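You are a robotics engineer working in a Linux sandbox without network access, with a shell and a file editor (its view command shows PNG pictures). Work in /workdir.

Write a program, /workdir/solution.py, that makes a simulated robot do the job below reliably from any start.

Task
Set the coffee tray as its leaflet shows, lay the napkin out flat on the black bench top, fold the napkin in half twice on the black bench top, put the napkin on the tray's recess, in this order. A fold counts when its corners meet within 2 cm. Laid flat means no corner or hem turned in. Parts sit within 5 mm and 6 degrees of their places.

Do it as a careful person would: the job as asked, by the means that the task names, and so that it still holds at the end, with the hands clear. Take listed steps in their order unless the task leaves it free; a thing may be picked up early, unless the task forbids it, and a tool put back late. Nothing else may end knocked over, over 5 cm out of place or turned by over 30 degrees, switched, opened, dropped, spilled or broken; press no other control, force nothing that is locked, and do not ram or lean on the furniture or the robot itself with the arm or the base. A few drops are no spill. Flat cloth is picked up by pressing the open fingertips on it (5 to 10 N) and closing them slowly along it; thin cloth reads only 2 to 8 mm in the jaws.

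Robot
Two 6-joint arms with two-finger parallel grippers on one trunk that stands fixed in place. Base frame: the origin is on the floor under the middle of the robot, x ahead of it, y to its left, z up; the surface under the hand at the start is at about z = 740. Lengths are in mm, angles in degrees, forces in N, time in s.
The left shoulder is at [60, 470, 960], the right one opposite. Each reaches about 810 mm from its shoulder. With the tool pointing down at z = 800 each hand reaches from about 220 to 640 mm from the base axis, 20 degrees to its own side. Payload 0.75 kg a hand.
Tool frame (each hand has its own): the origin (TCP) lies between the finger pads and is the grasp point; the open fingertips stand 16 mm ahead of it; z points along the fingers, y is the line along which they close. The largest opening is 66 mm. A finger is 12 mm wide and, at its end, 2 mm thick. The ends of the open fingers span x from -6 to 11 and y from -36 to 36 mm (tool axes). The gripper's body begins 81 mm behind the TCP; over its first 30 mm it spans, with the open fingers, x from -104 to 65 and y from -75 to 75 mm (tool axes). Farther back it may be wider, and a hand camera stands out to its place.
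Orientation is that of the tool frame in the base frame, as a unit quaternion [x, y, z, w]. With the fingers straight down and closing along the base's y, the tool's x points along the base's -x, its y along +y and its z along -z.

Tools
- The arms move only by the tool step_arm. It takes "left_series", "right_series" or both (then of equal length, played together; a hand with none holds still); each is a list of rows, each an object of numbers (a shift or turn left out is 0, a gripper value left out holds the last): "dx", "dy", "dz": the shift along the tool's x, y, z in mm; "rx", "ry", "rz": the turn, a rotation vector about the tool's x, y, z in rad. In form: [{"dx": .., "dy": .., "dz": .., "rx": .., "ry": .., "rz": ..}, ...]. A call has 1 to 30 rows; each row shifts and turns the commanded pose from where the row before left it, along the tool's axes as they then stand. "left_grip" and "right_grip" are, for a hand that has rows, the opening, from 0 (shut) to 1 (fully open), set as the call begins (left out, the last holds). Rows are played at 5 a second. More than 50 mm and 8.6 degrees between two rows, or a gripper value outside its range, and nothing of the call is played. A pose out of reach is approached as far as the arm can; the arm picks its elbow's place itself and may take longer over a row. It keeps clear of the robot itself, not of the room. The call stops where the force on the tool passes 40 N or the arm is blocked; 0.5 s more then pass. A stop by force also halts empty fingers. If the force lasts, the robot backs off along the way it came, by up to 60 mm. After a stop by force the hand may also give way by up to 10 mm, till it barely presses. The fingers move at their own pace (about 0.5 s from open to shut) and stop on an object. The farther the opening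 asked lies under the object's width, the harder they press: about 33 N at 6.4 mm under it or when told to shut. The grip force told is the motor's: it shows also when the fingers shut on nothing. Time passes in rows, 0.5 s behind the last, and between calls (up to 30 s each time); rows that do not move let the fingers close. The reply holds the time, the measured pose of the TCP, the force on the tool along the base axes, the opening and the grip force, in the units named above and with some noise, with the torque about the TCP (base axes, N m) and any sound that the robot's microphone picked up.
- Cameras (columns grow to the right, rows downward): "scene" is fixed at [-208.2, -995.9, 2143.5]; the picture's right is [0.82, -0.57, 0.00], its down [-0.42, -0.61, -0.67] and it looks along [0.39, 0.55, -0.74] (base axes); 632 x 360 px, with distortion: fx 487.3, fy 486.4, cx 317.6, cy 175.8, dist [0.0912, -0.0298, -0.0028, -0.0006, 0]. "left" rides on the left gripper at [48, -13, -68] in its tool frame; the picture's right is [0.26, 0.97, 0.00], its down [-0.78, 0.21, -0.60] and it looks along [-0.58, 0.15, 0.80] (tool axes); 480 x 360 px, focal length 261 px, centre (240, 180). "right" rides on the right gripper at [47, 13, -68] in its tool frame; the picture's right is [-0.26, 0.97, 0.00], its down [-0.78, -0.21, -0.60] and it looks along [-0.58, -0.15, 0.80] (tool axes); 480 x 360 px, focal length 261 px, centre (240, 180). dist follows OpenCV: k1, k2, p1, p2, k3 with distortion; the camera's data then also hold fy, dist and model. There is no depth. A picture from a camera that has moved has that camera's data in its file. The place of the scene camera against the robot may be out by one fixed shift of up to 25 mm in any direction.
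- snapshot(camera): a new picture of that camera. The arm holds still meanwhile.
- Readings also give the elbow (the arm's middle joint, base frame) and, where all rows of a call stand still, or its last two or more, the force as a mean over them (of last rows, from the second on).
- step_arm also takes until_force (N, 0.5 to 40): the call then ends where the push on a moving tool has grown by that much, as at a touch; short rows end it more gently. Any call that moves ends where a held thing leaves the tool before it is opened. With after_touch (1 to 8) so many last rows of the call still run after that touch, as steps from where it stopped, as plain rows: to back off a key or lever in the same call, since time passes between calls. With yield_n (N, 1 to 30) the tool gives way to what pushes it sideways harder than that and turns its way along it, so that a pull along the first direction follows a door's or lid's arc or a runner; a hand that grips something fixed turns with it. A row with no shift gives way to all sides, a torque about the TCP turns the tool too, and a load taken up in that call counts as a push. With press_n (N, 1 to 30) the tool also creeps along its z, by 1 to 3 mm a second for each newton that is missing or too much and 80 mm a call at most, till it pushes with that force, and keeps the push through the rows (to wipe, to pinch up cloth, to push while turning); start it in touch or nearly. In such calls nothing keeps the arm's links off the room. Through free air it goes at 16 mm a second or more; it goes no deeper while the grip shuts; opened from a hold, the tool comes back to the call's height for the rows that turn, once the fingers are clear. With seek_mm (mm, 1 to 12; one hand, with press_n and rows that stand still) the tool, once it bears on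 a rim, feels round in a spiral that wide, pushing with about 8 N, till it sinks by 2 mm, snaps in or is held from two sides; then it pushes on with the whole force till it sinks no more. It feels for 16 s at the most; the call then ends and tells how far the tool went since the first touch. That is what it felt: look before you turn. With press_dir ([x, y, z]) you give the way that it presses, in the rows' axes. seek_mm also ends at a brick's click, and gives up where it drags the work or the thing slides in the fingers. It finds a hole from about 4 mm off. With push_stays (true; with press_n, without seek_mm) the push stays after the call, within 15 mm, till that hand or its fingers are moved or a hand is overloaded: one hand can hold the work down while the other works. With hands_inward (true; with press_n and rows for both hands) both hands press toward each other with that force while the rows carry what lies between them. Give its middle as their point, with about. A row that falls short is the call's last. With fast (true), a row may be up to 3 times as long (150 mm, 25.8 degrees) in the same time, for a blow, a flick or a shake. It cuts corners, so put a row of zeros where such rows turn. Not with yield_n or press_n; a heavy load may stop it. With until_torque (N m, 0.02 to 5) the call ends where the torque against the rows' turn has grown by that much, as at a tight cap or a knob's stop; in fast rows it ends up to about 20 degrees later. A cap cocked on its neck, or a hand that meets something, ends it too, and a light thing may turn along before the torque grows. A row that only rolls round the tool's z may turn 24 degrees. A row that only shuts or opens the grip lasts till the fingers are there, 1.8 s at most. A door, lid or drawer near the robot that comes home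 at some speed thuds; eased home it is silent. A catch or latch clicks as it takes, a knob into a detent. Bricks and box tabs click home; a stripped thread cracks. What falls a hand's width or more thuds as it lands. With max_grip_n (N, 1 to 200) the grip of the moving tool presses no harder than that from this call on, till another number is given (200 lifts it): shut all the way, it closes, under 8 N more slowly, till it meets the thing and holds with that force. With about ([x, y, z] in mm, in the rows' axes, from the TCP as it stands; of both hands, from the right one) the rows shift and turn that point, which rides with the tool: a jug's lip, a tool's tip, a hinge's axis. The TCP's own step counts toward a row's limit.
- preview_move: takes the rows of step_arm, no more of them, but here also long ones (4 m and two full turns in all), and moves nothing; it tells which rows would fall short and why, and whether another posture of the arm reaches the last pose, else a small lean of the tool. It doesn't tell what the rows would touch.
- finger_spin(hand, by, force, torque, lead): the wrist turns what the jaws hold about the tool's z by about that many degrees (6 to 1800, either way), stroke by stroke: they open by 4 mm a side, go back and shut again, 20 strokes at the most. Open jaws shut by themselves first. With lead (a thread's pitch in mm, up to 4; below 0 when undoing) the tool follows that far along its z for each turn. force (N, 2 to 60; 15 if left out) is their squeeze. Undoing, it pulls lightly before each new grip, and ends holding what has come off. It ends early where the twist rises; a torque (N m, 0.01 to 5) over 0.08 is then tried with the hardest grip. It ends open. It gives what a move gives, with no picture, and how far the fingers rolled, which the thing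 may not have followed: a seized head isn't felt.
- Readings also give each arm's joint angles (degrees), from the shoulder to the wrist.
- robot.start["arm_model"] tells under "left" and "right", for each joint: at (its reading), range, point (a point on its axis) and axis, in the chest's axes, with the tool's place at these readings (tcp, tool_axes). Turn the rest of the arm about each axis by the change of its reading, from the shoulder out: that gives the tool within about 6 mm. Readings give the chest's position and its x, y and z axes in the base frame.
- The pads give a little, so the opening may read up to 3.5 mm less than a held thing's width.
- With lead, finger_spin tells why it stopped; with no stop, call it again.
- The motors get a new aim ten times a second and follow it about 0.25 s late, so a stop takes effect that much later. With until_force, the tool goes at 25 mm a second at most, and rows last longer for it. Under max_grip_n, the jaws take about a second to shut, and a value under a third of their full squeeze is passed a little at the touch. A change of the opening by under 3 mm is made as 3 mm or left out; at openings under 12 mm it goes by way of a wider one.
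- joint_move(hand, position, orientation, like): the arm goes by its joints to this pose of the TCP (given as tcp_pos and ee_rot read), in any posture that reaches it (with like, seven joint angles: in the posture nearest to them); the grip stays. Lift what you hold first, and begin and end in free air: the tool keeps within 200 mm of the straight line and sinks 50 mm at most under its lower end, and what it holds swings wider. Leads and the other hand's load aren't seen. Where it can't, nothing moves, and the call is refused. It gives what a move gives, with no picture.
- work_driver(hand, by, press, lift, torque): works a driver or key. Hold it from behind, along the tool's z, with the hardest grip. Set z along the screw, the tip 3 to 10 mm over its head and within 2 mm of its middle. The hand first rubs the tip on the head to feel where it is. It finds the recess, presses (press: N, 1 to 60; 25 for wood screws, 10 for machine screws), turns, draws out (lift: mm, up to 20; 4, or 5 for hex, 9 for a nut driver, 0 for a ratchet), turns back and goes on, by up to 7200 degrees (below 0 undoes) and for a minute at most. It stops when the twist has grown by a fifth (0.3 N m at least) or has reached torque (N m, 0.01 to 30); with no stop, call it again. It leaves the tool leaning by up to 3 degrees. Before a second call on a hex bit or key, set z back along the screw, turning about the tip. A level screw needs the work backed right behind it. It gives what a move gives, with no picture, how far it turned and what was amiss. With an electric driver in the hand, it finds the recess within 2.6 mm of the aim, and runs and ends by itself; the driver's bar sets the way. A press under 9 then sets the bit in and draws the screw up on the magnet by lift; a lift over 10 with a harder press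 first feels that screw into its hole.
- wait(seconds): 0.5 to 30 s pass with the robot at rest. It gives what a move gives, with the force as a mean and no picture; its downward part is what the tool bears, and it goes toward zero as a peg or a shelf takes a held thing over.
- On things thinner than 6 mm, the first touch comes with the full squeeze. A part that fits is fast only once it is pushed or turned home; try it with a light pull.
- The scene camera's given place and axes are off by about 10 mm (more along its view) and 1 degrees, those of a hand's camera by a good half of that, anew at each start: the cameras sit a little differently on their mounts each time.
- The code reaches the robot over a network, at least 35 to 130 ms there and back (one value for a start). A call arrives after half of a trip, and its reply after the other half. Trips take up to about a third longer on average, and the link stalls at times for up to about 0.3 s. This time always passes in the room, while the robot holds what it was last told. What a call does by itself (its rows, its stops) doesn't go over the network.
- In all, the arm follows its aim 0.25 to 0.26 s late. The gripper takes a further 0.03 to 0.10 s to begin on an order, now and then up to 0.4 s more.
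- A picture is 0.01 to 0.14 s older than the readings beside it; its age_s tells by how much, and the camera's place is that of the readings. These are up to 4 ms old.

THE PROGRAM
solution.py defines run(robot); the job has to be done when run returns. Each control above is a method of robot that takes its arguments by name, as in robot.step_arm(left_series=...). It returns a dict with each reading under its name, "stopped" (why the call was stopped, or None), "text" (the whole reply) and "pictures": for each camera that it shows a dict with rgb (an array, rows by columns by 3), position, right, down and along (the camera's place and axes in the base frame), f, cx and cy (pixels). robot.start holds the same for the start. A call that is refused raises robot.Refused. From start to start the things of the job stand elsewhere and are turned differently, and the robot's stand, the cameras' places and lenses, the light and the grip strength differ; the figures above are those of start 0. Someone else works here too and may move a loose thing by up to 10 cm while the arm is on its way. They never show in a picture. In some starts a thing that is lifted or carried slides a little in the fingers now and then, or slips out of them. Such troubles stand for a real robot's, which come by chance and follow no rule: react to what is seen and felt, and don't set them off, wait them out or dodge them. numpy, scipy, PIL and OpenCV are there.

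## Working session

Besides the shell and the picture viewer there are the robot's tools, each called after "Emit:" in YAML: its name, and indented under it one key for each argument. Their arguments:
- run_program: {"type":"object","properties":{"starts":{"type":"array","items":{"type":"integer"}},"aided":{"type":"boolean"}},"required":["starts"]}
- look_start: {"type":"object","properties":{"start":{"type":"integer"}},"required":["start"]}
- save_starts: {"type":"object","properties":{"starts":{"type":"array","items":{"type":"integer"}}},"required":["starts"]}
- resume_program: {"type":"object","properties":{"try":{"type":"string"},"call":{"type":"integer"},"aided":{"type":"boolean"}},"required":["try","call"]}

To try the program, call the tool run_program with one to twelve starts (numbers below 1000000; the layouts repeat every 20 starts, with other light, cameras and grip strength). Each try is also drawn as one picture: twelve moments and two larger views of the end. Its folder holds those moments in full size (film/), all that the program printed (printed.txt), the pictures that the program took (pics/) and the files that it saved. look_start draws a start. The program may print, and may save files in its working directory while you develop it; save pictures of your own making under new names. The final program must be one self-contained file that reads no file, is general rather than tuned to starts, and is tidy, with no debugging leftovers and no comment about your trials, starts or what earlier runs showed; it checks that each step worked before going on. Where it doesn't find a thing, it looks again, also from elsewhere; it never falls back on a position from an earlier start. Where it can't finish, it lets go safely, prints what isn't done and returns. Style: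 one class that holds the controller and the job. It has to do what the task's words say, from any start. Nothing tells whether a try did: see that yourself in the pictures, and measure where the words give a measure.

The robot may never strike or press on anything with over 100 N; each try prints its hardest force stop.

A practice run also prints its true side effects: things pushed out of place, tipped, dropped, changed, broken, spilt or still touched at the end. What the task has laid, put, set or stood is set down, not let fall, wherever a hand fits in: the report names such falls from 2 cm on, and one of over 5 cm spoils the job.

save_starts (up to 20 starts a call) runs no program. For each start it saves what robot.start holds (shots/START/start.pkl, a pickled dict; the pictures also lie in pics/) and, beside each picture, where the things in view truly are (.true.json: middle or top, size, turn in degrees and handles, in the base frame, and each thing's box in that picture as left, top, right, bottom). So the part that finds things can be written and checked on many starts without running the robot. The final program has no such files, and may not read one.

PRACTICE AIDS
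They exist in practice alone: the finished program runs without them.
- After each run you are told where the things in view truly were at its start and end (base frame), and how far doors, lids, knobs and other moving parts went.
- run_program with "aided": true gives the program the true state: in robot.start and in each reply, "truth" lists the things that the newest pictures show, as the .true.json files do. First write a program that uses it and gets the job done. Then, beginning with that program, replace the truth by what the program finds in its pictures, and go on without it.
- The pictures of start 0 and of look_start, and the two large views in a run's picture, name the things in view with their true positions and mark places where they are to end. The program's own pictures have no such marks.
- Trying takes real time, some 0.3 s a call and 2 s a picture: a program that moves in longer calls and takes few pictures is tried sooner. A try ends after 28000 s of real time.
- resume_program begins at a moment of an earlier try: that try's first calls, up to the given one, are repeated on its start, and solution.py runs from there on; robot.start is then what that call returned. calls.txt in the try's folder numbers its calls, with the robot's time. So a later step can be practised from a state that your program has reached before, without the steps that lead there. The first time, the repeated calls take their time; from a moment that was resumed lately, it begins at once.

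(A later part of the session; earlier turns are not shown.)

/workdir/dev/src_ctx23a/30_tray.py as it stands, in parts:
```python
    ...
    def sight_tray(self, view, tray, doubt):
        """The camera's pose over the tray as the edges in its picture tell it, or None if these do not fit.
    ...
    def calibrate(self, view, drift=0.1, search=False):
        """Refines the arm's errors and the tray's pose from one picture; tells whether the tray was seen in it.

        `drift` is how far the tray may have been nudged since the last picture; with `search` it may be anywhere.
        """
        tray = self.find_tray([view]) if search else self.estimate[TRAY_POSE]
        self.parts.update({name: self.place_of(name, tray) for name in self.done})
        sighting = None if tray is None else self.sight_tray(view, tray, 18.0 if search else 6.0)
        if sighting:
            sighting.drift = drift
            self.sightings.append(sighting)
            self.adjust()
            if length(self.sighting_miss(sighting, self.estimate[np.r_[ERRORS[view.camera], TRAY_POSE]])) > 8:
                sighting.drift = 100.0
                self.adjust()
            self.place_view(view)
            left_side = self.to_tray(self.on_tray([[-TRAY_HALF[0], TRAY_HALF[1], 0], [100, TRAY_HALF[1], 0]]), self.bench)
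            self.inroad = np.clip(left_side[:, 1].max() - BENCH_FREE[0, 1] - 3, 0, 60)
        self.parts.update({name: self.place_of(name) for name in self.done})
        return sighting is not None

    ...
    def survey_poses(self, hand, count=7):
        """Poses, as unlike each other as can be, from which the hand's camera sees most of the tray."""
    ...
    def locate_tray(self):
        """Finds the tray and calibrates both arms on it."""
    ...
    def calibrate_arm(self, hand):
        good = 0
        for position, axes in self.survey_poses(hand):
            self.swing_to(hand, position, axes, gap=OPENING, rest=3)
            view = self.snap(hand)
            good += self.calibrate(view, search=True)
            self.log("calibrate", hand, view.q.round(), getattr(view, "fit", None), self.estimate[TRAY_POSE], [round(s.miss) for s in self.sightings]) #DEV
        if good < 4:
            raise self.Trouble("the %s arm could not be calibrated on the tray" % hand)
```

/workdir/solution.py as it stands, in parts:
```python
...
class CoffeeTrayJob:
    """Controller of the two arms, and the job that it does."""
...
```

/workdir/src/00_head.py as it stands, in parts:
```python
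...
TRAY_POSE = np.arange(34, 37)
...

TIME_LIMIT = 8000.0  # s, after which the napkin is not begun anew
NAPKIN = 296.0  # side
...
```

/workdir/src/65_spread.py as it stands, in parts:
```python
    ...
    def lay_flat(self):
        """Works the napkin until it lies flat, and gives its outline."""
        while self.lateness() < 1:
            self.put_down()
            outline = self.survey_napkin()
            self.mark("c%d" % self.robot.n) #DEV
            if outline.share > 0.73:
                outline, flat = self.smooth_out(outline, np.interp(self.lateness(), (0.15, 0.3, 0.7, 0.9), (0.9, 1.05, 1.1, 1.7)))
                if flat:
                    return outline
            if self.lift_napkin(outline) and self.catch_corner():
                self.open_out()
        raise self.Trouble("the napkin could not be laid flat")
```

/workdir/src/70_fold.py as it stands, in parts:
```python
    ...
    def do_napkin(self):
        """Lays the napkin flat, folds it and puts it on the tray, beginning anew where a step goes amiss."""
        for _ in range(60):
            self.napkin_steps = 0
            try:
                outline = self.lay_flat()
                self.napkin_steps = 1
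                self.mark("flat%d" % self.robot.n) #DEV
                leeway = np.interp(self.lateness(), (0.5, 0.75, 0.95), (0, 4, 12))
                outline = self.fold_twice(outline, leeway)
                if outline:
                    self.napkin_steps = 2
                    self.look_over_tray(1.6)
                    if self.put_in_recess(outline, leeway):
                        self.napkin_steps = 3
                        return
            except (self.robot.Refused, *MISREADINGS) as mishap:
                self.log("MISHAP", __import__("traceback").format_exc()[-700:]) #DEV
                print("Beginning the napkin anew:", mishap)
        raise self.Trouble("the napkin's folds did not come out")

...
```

View /tmp/m.png

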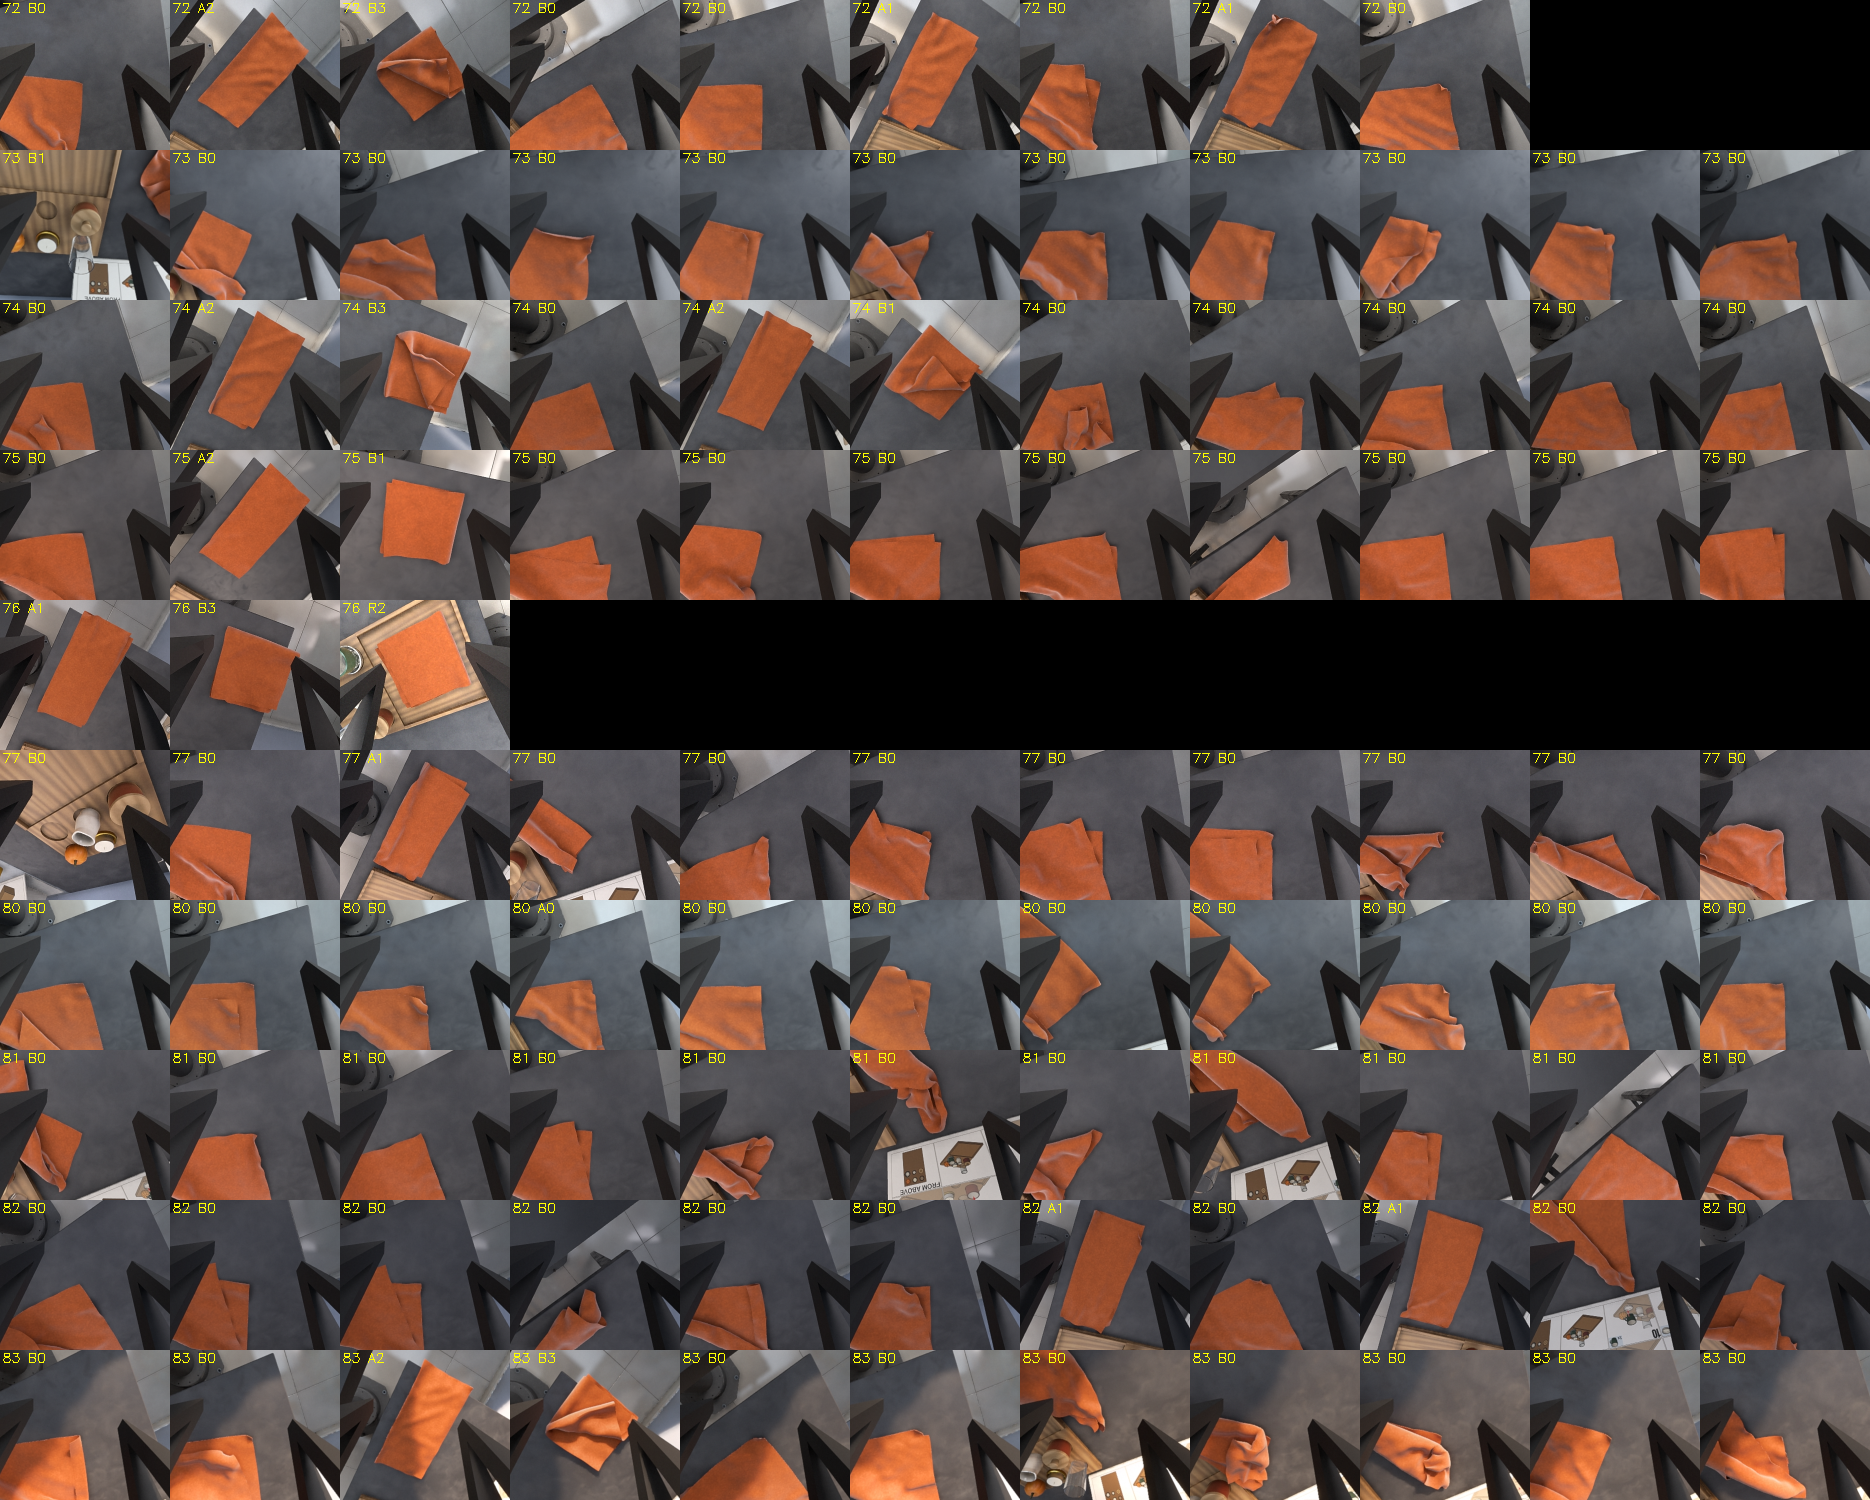

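```bash
cd /workdir; cp -r src dev/src_ctx23b; python3 - <<'E'
def sub(f,a,b):
    s=open(f).read(); assert s.count(a)==1,(f,a,s.count(a)); open(f,'w').write(s.replace(a,b))
F='src/30_tray.py'
sub(F,'''        sighting = None if tray is None else self.sight_tray(view, tray, 18.0 if search else 6.0)
''','''        sighting = None if tray is None else self.sight_tray(view, tray, 18.0 if search else 6.0)
        if search and not sighting and drift < 1:
            sighting = self.sight_tray(view, self.estimate[TRAY_POSE], 18.0)
''')
sub(F,'''        good = 0
        for position, axes in self.survey_poses(hand):
''','''        """Looks at the tray from many sides, and a second time where it was not made out."""
        good, poses = 0, self.survey_poses(hand)
        for count, (position, axes) in enumerate(list(poses) * 2):
            if count >= len(poses) and good >= 4:
                break
''')
sub('src/00_head.py','TIME_LIMIT = 8000.0','TIME_LIMIT = 10000.0')
sub('src/65_spread.py','(0.15, 0.3, 0.7, 0.9), (0.9, 1.05','(0.12, 0.24, 0.65, 0.9), (0.9, 1.05')
sub('src/70_fold.py','(0.5, 0.75, 0.95), (0, 4, 12)','(0.4, 0.75, 0.95), (0, 4, 12)')
E
sed -n '/def survey_poses/,/def locate_tray/p' src/30_tray.py | tail -9; sed -n '/def find_tray/,/^    def /p' src/30_tray.py | cut -c1-175
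python3 dev/build.py final; python3 -m py_compile solution.py; cp solution.py dev/final_10000.py
cat > exp/cal78.py <<'E'
class Rec:
    def __init__(s, robot): s.r=robot; s.Refused=robot.Refused; s.start=robot.start; s.n=0
    def __getattr__(s,name): return getattr(s.r,name)
def run(robot):
    J=CoffeeTrayJob(Rec(robot)); J.log=lambda *a:print(*[str(x)[:90] for x in a]) if a[0]=='calibrate' else None
    J.locate_tray(); J.calibrate_arm('left'); print('left ok')
E
python3 dev/build.py exp/cal78.py; python3 -m py_compile solution.py
```

```text
        chosen = [0]
        while len(chosen) < min(count, len(poses)):
            chosen.append(int(apart[chosen].min(0).argmax()))
        order = [chosen.pop(0)]
        while chosen:
            order.append(chosen.pop(int(apart[order[-1], chosen].argmin())))
        return [poses[k] for k in order]

    def locate_tray(self):
    def find_tray(self, views):
        """Rough pose of the tray: an oak-coloured rectangle with the dark bench around it."""
        pitch = 5.0
        grid = self.level_grid((150, -600), (900, 600), PLATE_Z, pitch)
        oak, dark, seen = (np.zeros(grid.shape[:2], np.float32) for _ in range(3))
        for view in views:
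            rgb, free = self.from_above(view, view.rgb, grid), self.from_above(view, self.tray_free(view), grid)
            red, green = self.redness(rgb), np.log((rgb[..., 1] + 8) / (rgb[..., 2] + 8))
            oak += free * ((red > 0.18) & (red < 0.85) & (green > 0.3 * red) & (green < 0.8 * red))
            dark += free * ((red < 0.12) & (rgb.mean(2) < 120))
            seen += free
        within, without = (1.6 * oak - 0.6 * seen) / np.maximum(seen, 1), (dark - oak) / np.maximum(seen, 1)
        best = -np.inf
        for yaw in range(-30, 31, 2):
            local = np.abs(self.level_grid((-225, -225), (226, 226), 0.0, pitch) @ turn("z", yaw))[..., :2]
            outside = (local - TRAY_HALF).max(-1)
            inside, around = np.float32(outside < 0), np.float32((outside > 0) & (outside < 25))
            score = (cv2.filter2D(within, -1, inside / inside.sum(), borderType=cv2.BORDER_CONSTANT)
                     + 0.4 * cv2.filter2D(without, -1, around / around.sum(), borderType=cv2.BORDER_CONSTANT))
            if score.max() > best:
                best, pose = score.max(), np.r_[grid[np.unravel_index(score.argmax(), score.shape)][:2], yaw]
        self.tray_score = best #DEV
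        return pose if best > 0.35 - 0.015 * len(self.done) else None

    def tray_free(self, view):
```

Emit:
run_program:
  starts: [78]
  aided: true

```text
start 78: the program ran to its end; ended at 49 s after 23 calls; force stops 0; side effects: none; picture: runs/119_start78/film.png
truly, at the start (base frame, mm): small water glass middle [719.0, -221.0, 776.0], turned -93.0 degrees; brass candle dish middle [708.0, -390.0, 746.0], turned -120.0 degrees; mini pumpkin middle [694.0, -288.0, 763.0], turned 88.0 degrees; red sugar pot middle [480.0, -338.0, 759.0], turned -21.0 degrees; little cream jug middle [385.0, -346.0, 766.0], turned -89.0 degrees; little saucer middle [391.0, -420.0, 748.0], turned -93.0 degrees; green coffee cup middle [302.0, -410.0, 765.0], turned -92.0 degrees; wooden sugar lid middle [475.0, -425.0, 753.0], turned -91.0 degrees; night light candle middle [546.0, -415.0, 751.0], turned -176.0 degrees; napkin middle [461.0, 151.0, 757.0], its own corners [[473.0, 265.0, 742.0], [462.0, 170.0, 741.0], [375.0, 50.0, 741.0], [509.0, 177.0, 765.0]], 23% lying open; black bench top top [545.0, -67.0, 740.0], turned 90.0 degrees; oak coffee tray middle [460.0, -172.0, 749.0], turned -90.0 degrees; raffia spool middle [395.0, -535.0, 754.0], turned -90.0 degrees; stem tape middle [475.0, -535.0, 749.0], turned -90.0 degrees; pin frog middle [315.0, -535.0, 750.0], turned -90.0 degrees; votive middle [555.0, -530.0, 753.0], turned -90.0 degrees
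truly, at the end (base frame, mm): small water glass middle [719.0, -221.0, 776.0], turned -93.0 degrees; brass candle dish middle [708.0, -390.0, 746.0], turned -120.0 degrees; mini pumpkin middle [694.0, -288.0, 763.0], turned 88.0 degrees; red sugar pot middle [480.0, -338.0, 759.0], turned -21.0 degrees; little cream jug middle [385.0, -346.0, 766.0], turned -89.0 degrees; little saucer middle [391.0, -420.0, 748.0], turned -93.0 degrees; green coffee cup middle [302.0, -410.0, 765.0], turned -92.0 degrees; wooden sugar lid middle [475.0, -425.0, 753.0], turned -91.0 degrees; night light candle middle [546.0, -415.0, 751.0], turned -176.0 degrees; napkin middle [461.0, 151.0, 757.0], its own corners [[473.0, 265.0, 742.0], [462.0, 170.0, 741.0], [375.0, 50.0, 741.0], [509.0, 177.0, 765.0]], 23% lying open; black bench top top [545.0, -67.0, 740.0], turned 90.0 degrees; tray's recess top [391.0, -172.0, 748.0], turned -90.0 degrees; tray leaflet middle [746.0, 128.0, 873.0], turned -90.0 degrees; oak coffee tray middle [460.0, -172.0, 749.0], turned -90.0 degrees; pin frog middle [315.0, -535.0, 750.0], turned -90.0 degrees; raffia spool middle [395.0, -535.0, 754.0], turned -90.0 degrees
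truly, parts that move: brown box inner wall turns from 90 (shut) to 0 (open) degrees: -0 at the start, -0 to -0 on the way, -0 at the end; brown box right front ear turns from 90 (shut) to 0 (open) degrees: -0 at the start, -0 to -0 on the way, -0 at the end
calibrate left [60. 33. 65.  0. 82.  4.] (274, 305, array([ 28.2,  14.6, -10.3,   3.1,  -0.6,  -2.7])) [ 460.51 -168.81    0.71] [0, 0]
calibrate left [  67.   40.   70.  -43.   45. -126.] (182, 192, array([ 0.7, -4.5,  2.1, -0.4, -0.8, -0. ])) [ 461.57 -169.38    0.56] [0, 0, 0]
calibrate left [  38.   24.   94.   18.   33. -117.] (230, 288, array([ 3.8,  1.9,  2.5, -0. , -0.6,  0.5])) [ 460.93 -170.41    0.06] [0, 1, 1, 1]
calibrate left [ 51.  14. 115.  66.  29.   0.] (281, 336, array([23.5, 11.8,  0.4, -0.1,  0.2, -8.2])) [ 460.69 -170.01    0.17] [0, 1, 2, 1, 4]
calibrate left [ 75.  21. 103. -45.  16. 151.] (226, 249, array([-1.6, -0.2,  0.6,  0.2, -0.1,  0.2])) [ 461.09 -170.35    0.1 ] [0, 1, 4, 1, 4, 5]
calibrate left [ 57.  44.  61.   1.  29. 164.] (230, 232, array([ 0.5, -0.6, -0.3, -0.1,  0.1,  0. ])) [ 460.97 -170.13    0.14] [0, 1, 2, 2, 5, 7, 2]
calibrate left [  33.   57.   35.   28.   73. -151.] (249, 285, array([-0. , -0.1, -0.4,  0.2, -0.1,  0.1])) [ 461.12 -170.03    0.2 ] [0, 1, 2, 1, 6, 8, 3, 2]
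left ok
```

```bash
cd /workdir; cp dev/final_10000.py solution.py
```

```text
(no output)
```

```bash
cd /workdir; python3 - <<'E'
import cv2,glob,numpy as np
F=sorted(glob.glob('runs/118_start79/pics/*.png'),key=lambda f:int(f.split('/')[-1].split('_')[0]))
F=[f for f in F if int(f.split('/')[-1].split('_')[0])>55][:30]
ims=[cv2.resize(cv2.imread(f),(300,225),interpolation=cv2.INTER_AREA) for f in F]
for im,f in zip(ims,F): cv2.putText(im,f.split('/')[-1],(3,15),0,.5,(0,255,255))
ims+=[0*ims[0]]*(-len(ims)%6)
cv2.imwrite('/tmp/m.png',np.vstack([np.hstack(ims[k:k+6]) for k in range(0,len(ims),6)]))
E
sed -n '/def set_part/,/def look_over_tray/p' src/45_parts_move.py | grep -v "#DEV" | cut -c1-175; grep -v "#DEV" src/42_parts_see.py | cut -c1-175; sed -n '/^PARTS = /,/dish=/p' src/00_head.py
```

```text
    def set_part(self, name):
        """Brings one part to its place, whatever comes between."""
        for attempt in range(9):
            plan = self.next_move(name) if name in self.parts else None
            if plan is None or not self.move_part(plan):
                self.survey_parts(15.0 * (attempt % 3 - 1))
            elif plan.part.name == name and length(plan.goal.foot - self.place_of(name).foot) < 10:
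                if self.inspect(name, plan.hand, 1 + 0.05 * attempt):
                    self.done.append(name)
                    return
        raise self.Trouble("the %s could not be set" % name)

    def look_over_tray(self, leeway):

    # ---------------------------------------------------------------- seeing the parts

    @staticmethod
    def hues(view):
        """The picture as log(R/G), log(G/B) and log brightness, each counted from the black bench's."""
        if not hasattr(view, "hues"):
            red, green, blue = np.log(view.rgb + 8).transpose(2, 0, 1)
            hues = np.dstack([red - green, green - blue, (red + green + blue) / 3])
            grey = hues[(view.free > 0) & (np.abs(hues[..., 0]) < 0.13) & (hues[..., 1] < 0.08) & (hues[..., 2] < 4.9)]
            view.hues = hues - (np.median(grey, 0) if len(grey) > 3000 else np.float32([0.0, -0.07, 4.3]))
        return view.hues

    @staticmethod
    def likeness(hues, hue):
        """How well colours match a part's, from 0 to 1."""
        spread = np.array([0.07 + 0.4 * abs(hue[0]), 0.1 + 0.5 * abs(hue[1]), 0.6], np.float32)
        return np.exp(-0.5 * np.sum(((hues - np.float32(hue)) / spread) ** 2, -1))

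    def rim_scores(self, name, views, grid):
        """How well a part's rim and colour show in the pictures, for its foot at each point of a 1 mm grid."""
        spec = PARTS[name]
        offsets = self.level_grid((-32, -32), (33, 33), 0.0, 1.0)
        radii, angles = length(offsets), 2 * np.radians(bearing(offsets.T).T)
        ring = np.float32(sum(np.exp(-0.5 * ((radii - radius) / (0.6 + 0.1 * spec.bulge)) ** 2) for radius in spec.rim[1:]))
        patch = np.float32((radii >= spec.patch[0]) & (radii <= spec.patch[1]))
        layers = np.zeros((4,) + grid.shape[:2], np.float32)
        for view in views:
            points = grid + spec.rim[0] * UP
            seen = self.from_above(view, view.free, points) * np.clip((480 - length(points - view.eye)) / 150, 0, 1)
            hues = self.from_above(view, self.hues(view), points)
            dx, dy = np.gradient(hues, axis=(0, 1))
            power = np.sum(dx * dx + dy * dy, 2) + 0.03 ** 2
            layers += seen * np.array([np.sum(dx * dx - dy * dy, 2) / power, np.sum(2 * dx * dy, 2) / power,
                                       self.likeness(hues, spec.hue), np.ones_like(power)])

        def mean(layer, kernel, whole):
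            total, seen = (cv2.filter2D(a, -1, np.float32(k), borderType=cv2.BORDER_CONSTANT)
                           for a, k in ((layer, kernel), (layers[3], whole)))
            return total / (seen + 0.15 * whole.sum())

        edge = mean(layers[0], ring * np.cos(angles), ring) + mean(layers[1], ring * np.sin(angles), ring)
        colour = mean(layers[2], patch, patch)
        return edge, 0.3 + 0.15 * colour if name == "glass" else colour

    @staticmethod
    def rim_points(spec, pose, radius, eye, count=60):
        """Points of a part's rim, or of a rounded part's outline, as seen from `eye`; `pose` is foot and lean."""
        axes, ring = spin([pose[3], pose[4], 0.0]), direction(np.arange(count) * 360.0 / count)
        middle = pose[:3] + spec.rim[0] * axes[:, 2]
        rise = np.zeros((count, 1))
        if spec.bulge:
            sight = (eye - middle) @ axes / [radius, radius, spec.bulge]
            level = ring @ sight[:, None]
            rise = np.arcsin(np.minimum(1 / np.hypot(level, sight[2]), 1)) - np.arctan2(level, sight[2])
        drop = spec.skirt * (ring @ ((eye - middle) @ axes)[:, None] > radius)
        return middle + (radius * np.cos(rise) * ring + (spec.bulge * np.sin(rise) - drop) * UP) @ axes.T

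    def rim_strength(self, view, spec, pose, offsets, count=60):
        """Strength of the rim's edges around a part at radial offsets, and where they are in sight."""
        strength, seen = 0.0, True
        for radius in spec.rim[1:]:
            inner, outer = (self.project(view, self.rim_points(spec, pose, radius + k, view.eye, count)) for k in (0, 1))
            lines = inner[:, None] + offsets[:, None] * (outer - inner)[:, None]
            slope = length(np.gradient(sample(self.hues(view), lines), offsets, axis=1))
            strength, seen = strength + np.sqrt(slope), seen & (sample(view.free, lines) > 0.99)
        return strength / len(spec.rim[1:]), seen

    def fit_rim(self, guess, views, doubt, reach=3.0, heading=0.0):
        """A part with its foot and lean fitted to the rim in the pictures.

        `doubt` tells how far these may be from the guess, along and across `heading`.
        """
        spec, start = PARTS[guess.name], np.r_[guess.foot, guess.lean]
        frame = np.eye(5)
        frame[:2, :2] = frame[3:, 3:] = turn("z", heading)[:2, :2]
        plain = np.ones(60, bool)
        if guess.name == "jug" and guess.yaw is not None:
            plain = np.abs(wrap(np.arange(60) * 6.0 - guess.yaw)) > 45
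        pose, radius = start.copy(), np.mean(spec.rim[1:])
        for reach in np.maximum(reach * np.array([1, 1, 0.6, 0.35, 0]), 1.3 + 0.06 * spec.bulge):
            rows, misses, shown = [], [], 0
            for view in views:
                offsets = np.arange(-reach - 0.5, reach + 0.6, 0.25)
                strength, seen = self.rim_strength(view, spec, pose, offsets)
                miss, found = self.peaks(strength, offsets, seen & plain[:, None], 0.2)
                pixels, outer = (self.project(view, self.rim_points(spec, pose, radius + k, view.eye)) for k in (0, 1))
                normals = (np.roll(pixels, 1, 0) - np.roll(pixels, -1, 0))[:, ::-1] * [-1, 1]
                moved = [self.project(view, self.rim_points(spec, pose + 0.01 * e, radius, view.eye)) for e in np.eye(5)]
                slopes = np.sum((np.array(moved) - pixels) * normals, 2) / (0.01 * np.sum((outer - pixels) * normals, 1))
                rows.append(slopes.T[found])
                misses.append(miss[found])
                shown += seen[plain, len(offsets) // 2].sum()
            step, _, left = self.robust_fit(np.vstack(rows), np.concatenate(misses), max(0.6, reach / 3),
                                            frame / np.square(doubt) @ frame.T, start - pose)
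            pose += step
        share = np.sum(np.abs(left) < 0.45 + 0.04 * spec.bulge) / max(shown, 20)
        return Record(name=guess.name, foot=pose[:3], lean=pose[3:], yaw=guess.yaw, share=share, shown=shown)

    def find_yaw(self, part, views):
        """Bearing of the jug's spout, the cup's handle or a lobe of the pumpkin; None if it does not show."""
        spec, pose, axes = PARTS[part.name], np.r_[part.foot, part.lean], spin([*part.lean, 0.0])
        angles = np.arange(360.0)
        score, weight = np.zeros(360), np.full(360, 1e-3)

        def ring(view, radius, height, aside=0.0):
            points = radius * direction(angles) + aside * direction(angles + 90) + height * UP
            pixels = self.project(view, part.foot + points @ axes.T)
            return sample(self.hues(view), pixels), sample(view.free, pixels)

        for view in views:
            if part.name == "jug":
                offsets = np.arange(-2, 9, 0.25)
                strength, seen = self.rim_strength(view, spec, pose, offsets, 360)
                for aside in range(-44, 45, 2):
                    out = int(round(4 * (2 + 5.5 * max(0, 1 - abs(aside) / 42) ** 1.5)))
                    score += np.roll((strength[:, out] - strength[:, 8]) * seen[:, out], -aside)
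                    weight += np.roll(seen[:, out], -aside)
            elif part.name == "cup":
                for radius, height in ((31, 43), (35, 43), (39, 40), (41, 34)):
                    rings = [ring(view, radius, height, aside) for aside in (-7, -2, 0, 2, 7)]
                    seen = np.prod([free for _, free in rings], 0)
                    score += seen * sum(k * hues[:, 0] for k, (hues, _) in zip((1.5, -1, -1, -1, 1.5), rings))
                    weight += seen
            else:
                offsets = np.arange(-3.5, 3.6, 0.25)
                strength, seen = self.rim_strength(view, spec, pose, offsets, 360)
                miss, found = self.peaks(strength, offsets, seen, 0.2)
                scallops = found * (miss - ndimage.median_filter(miss, 37, mode="wrap"))
                score += np.clip(scallops, -1, 1) @ np.cos(10 * np.radians(angles[:, None] - angles))
                weight += found.sum()
        score = ndimage.gaussian_filter1d(score / (weight + 0.1 * weight.max()), 2, mode="wrap")
        return wrap(float(score.argmax())) if score.max() > {"jug": 0.025, "cup": 0.12, "pumpkin": 0.0}[part.name] else None

    @staticmethod
    def upright(name, foot, yaw=None):
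        return Record(name=name, foot=foot, lean=np.zeros(2), yaw=yaw)

    def measure(self, guess, views, reach=3.0):
        """An upright part near the guess with its place and turn as the pictures show them; None if it is not there."""
        foot = guess.foot
        grid = self.level_grid(foot[:2] - 40 - reach, foot[:2] + 41 + reach, foot[2], 1.0)
        ring, colour = self.rim_scores(guess.name, views, grid)
        best = np.unravel_index(np.where(length(grid - foot) < reach, ring + colour, 0).argmax(), ring.shape)
        part = self.fit_rim(self.upright(guess.name, grid[best], guess.yaw), views, [3, 3, 0.1, 0.1, 0.1])
        if PARTS[part.name].yaw is not None:
            part.yaw = self.find_yaw(part, views)
        clear = part.share > (0.2 if part.name == "glass" and reach > 10 else 0.25) and part.share * part.shown > min(10 * len(views), 30)
        unmistakable = reach > 5 and ring[best] > 0.45 and part.share > 0.55
        return part if clear and (unmistakable or ring[best] > 0.2 and colour[best] > 0.25) else None

    def find_parts(self, views):
        """Takes the places of all parts that are not yet set from these pictures."""
        self.parts = {name: self.parts[name] for name in self.done}
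        grid = self.on_tray(self.level_grid(*PARTS_AREA, BENCH_Z, 1.0), self.bench)
        local = self.to_tray(grid)
        beyond = (np.abs(local[..., :2]) - TRAY_HALF).max(-1)
        grid[beyond < 0, 2] = np.where(local[beyond < 0, 0] > PLATE_U, PLATE_Z, RECESS_Z)
        likely = np.where(grid[..., 2] == PLATE_Z, 0.7, 1.0) * ((beyond > 12) | (beyond < 0))
        for names in (set(PARTS) - {"glass"}, {"glass"}):
            scores = {name: sum(self.rim_scores(name, views, grid)) for name in names - set(self.parts)}
            while scores:
                for part in self.parts.values():
                    likely *= length((grid - part.foot)[..., :2]) > PARTS[part.name].radius + 16
                name = max(scores, key=lambda name: (scores[name] * likely).max())
                score, found = scores.pop(name) * likely, []
                while len(found) < 5 and not (any(found) and name != "glass"):
                    foot = grid[np.unravel_index(score.argmax(), score.shape)]
                    found.append(self.measure(self.upright(name, foot), views))
                    score *= length(grid - foot) > 10
                if any(found):
                    self.parts[name] = max(filter(None, found), key=lambda part: part.share ** 2 * part.shown)
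            views = [Record(**{**vars(view), "free": self.tray_free(view)}) for view in views]

    def survey_parts(self, aside=0.0):
        """Looks over the bench and the tray for the parts, and from other sides too while one is missing."""
        self.use("right")
        views = []
        for aside in aside + np.array([0.0, 35.0, -35.0]):
            for u, v in ((-40, -30), (-130, -215), (0, -215), (130, -210), (240, -160)):
                place = self.on_tray([u, v, RIM_Z], self.bench)
                views.append(self.look_down("right", place, 290, bearing(place - self.shoulder("right")) + aside))
            if not self.tray_stayed(views[-5], 1.0):
                self.seek_tray()
            self.find_parts(views)
            if len(self.parts) == len(PARTS):
                break
PARTS = {name: Record(**{"bulge": 0.0, "skirt": 0.0, "lug": None, "on": None, "foot": RECESS_Z, "yaw": None, "period": 360.0, **spec})
         for name, spec in dict(
    glass=dict(radius=23.0, height=72.0, rim=(72.0, 21.3, 23.1), hue=(0.0, 0.0, 0.1), patch=(0, 20), grip=(45, 51, 9)),
    dish=dict(radius=24.5, height=12.0, rim=(11.5, 22.0, 24.8), hue=(0.23, 0.8, 0.4), patch=(0, 22), grip=(49, 5.5, 3)),
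```

View /tmp/m.png

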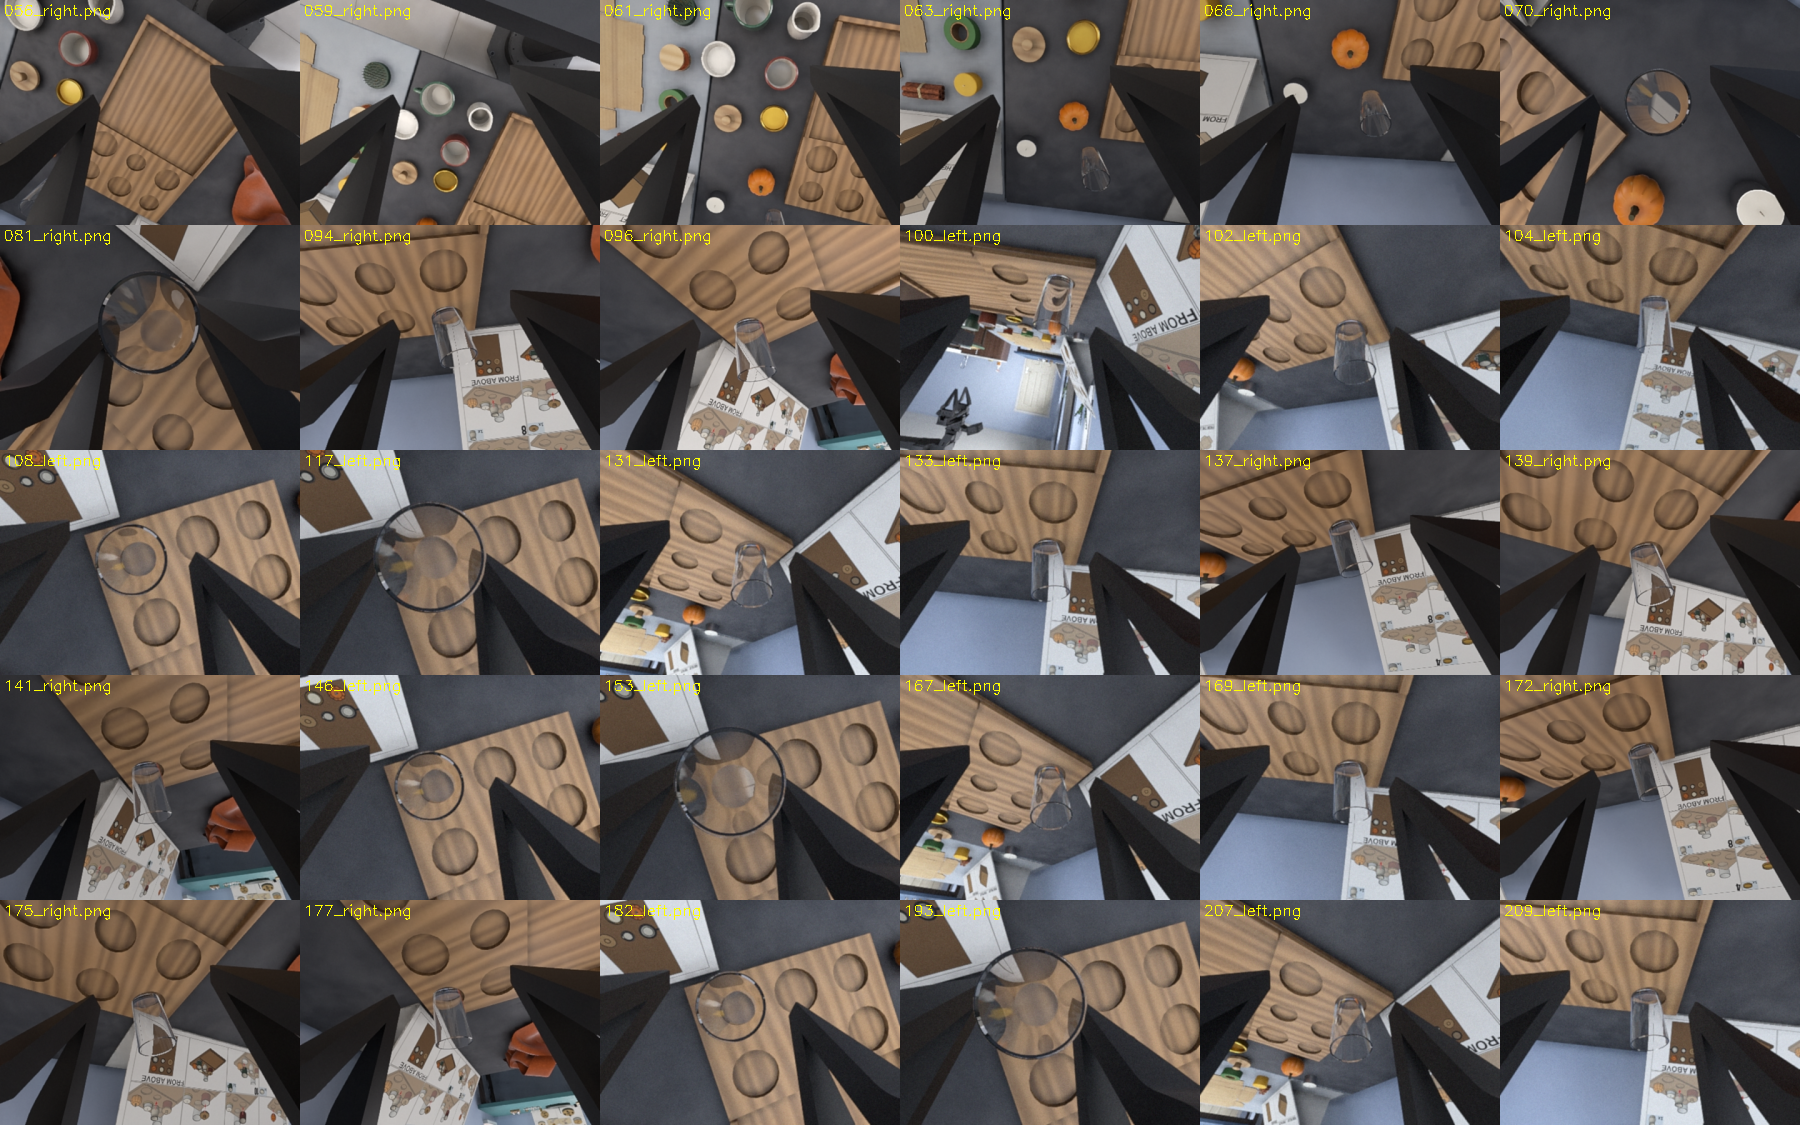

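```bash
cd /workdir; sed -n '/def sits_right/,/def set_part/p;/def look_over_tray/,/def set_tray/p' src/45_parts_move.py | grep -v "#DEV" | cut -c1-185
```

```text
    def sits_right(self, name, views, leeway=1.0):
        """Whether the pictures show a part on its place; its entry is brought up to date."""
        place, spec = self.place_of(name), PARTS[name]
        part = self.measure(place, views, 12.0)
        if part is None:
            return False
        self.parts[name] = part
        free = self.fit_rim(part, views, [3, 3, 3, 0.1, 0.1] if spec.bulge else [3, 3, 3, 8, 8])
        turned = 0.0 if part.yaw is None else wrap(part.yaw - place.yaw, spec.period)
        return max(length(part.foot - place.foot) / 3.8, length(free.lean) / (5 + 0.3 * spec.skirt),
                   abs(turned) / (4.5 if spec.lug else 7.0)) < leeway

    def look_at_tray(self, hand, spot, distance, asides=(-30, 30)):
        """Pictures, from different sides, of a spot that is given in the tray's frame."""
        for again in (False, True):
            self.use(hand)
            target = self.on_tray(spot)
            views = [self.look_down(hand, target, distance, bearing(target - self.shoulder(hand)) + aside) for aside in asides]
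            if all([self.tray_stayed(view, 2.0 if view is views[0] else 0.1) for view in views]) or again:
                return views
            self.seek_tray()

    def inspect(self, name, hand, leeway):
        """Whether a part is on its place, by two looks if need be; its entry is dropped if neither shows it."""
        supposed = self.parts[name] = self.place_of(name)
        target, other = supposed.foot + 20 * UP, OTHER[hand]
        looks = [(hand, (-30, 30)), (other if length(target - self.shoulder(other)) < 790 else hand, (-60, 0, 60))]
        spot = self.to_tray(target)
        if any(self.sits_right(name, self.look_at_tray(eye, spot, 215, asides), leeway) for eye, asides in looks):
            return True
        if self.parts[name] is supposed:
            del self.parts[name]
        return False

    def set_part(self, name):
    def look_over_tray(self, leeway):
        """Looks the parts over, and sets again what has been disturbed."""
        carriers = [spec.on for spec in PARTS.values()]
        views = self.look_at_tray("right", [95.0, 0.0, RIM_Z + 20], 270)
        for name in PARTS:
            if name not in carriers and not self.sits_right(name, views, leeway - 0.25):
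                self.done.remove(name)
                if self.inspect(name, "right", leeway):
                    self.done.append(name)
                else:
                    self.set_part(name)
            self.parts[name] = self.place_of(name)
        self.park("right")

    def set_tray(self):
```

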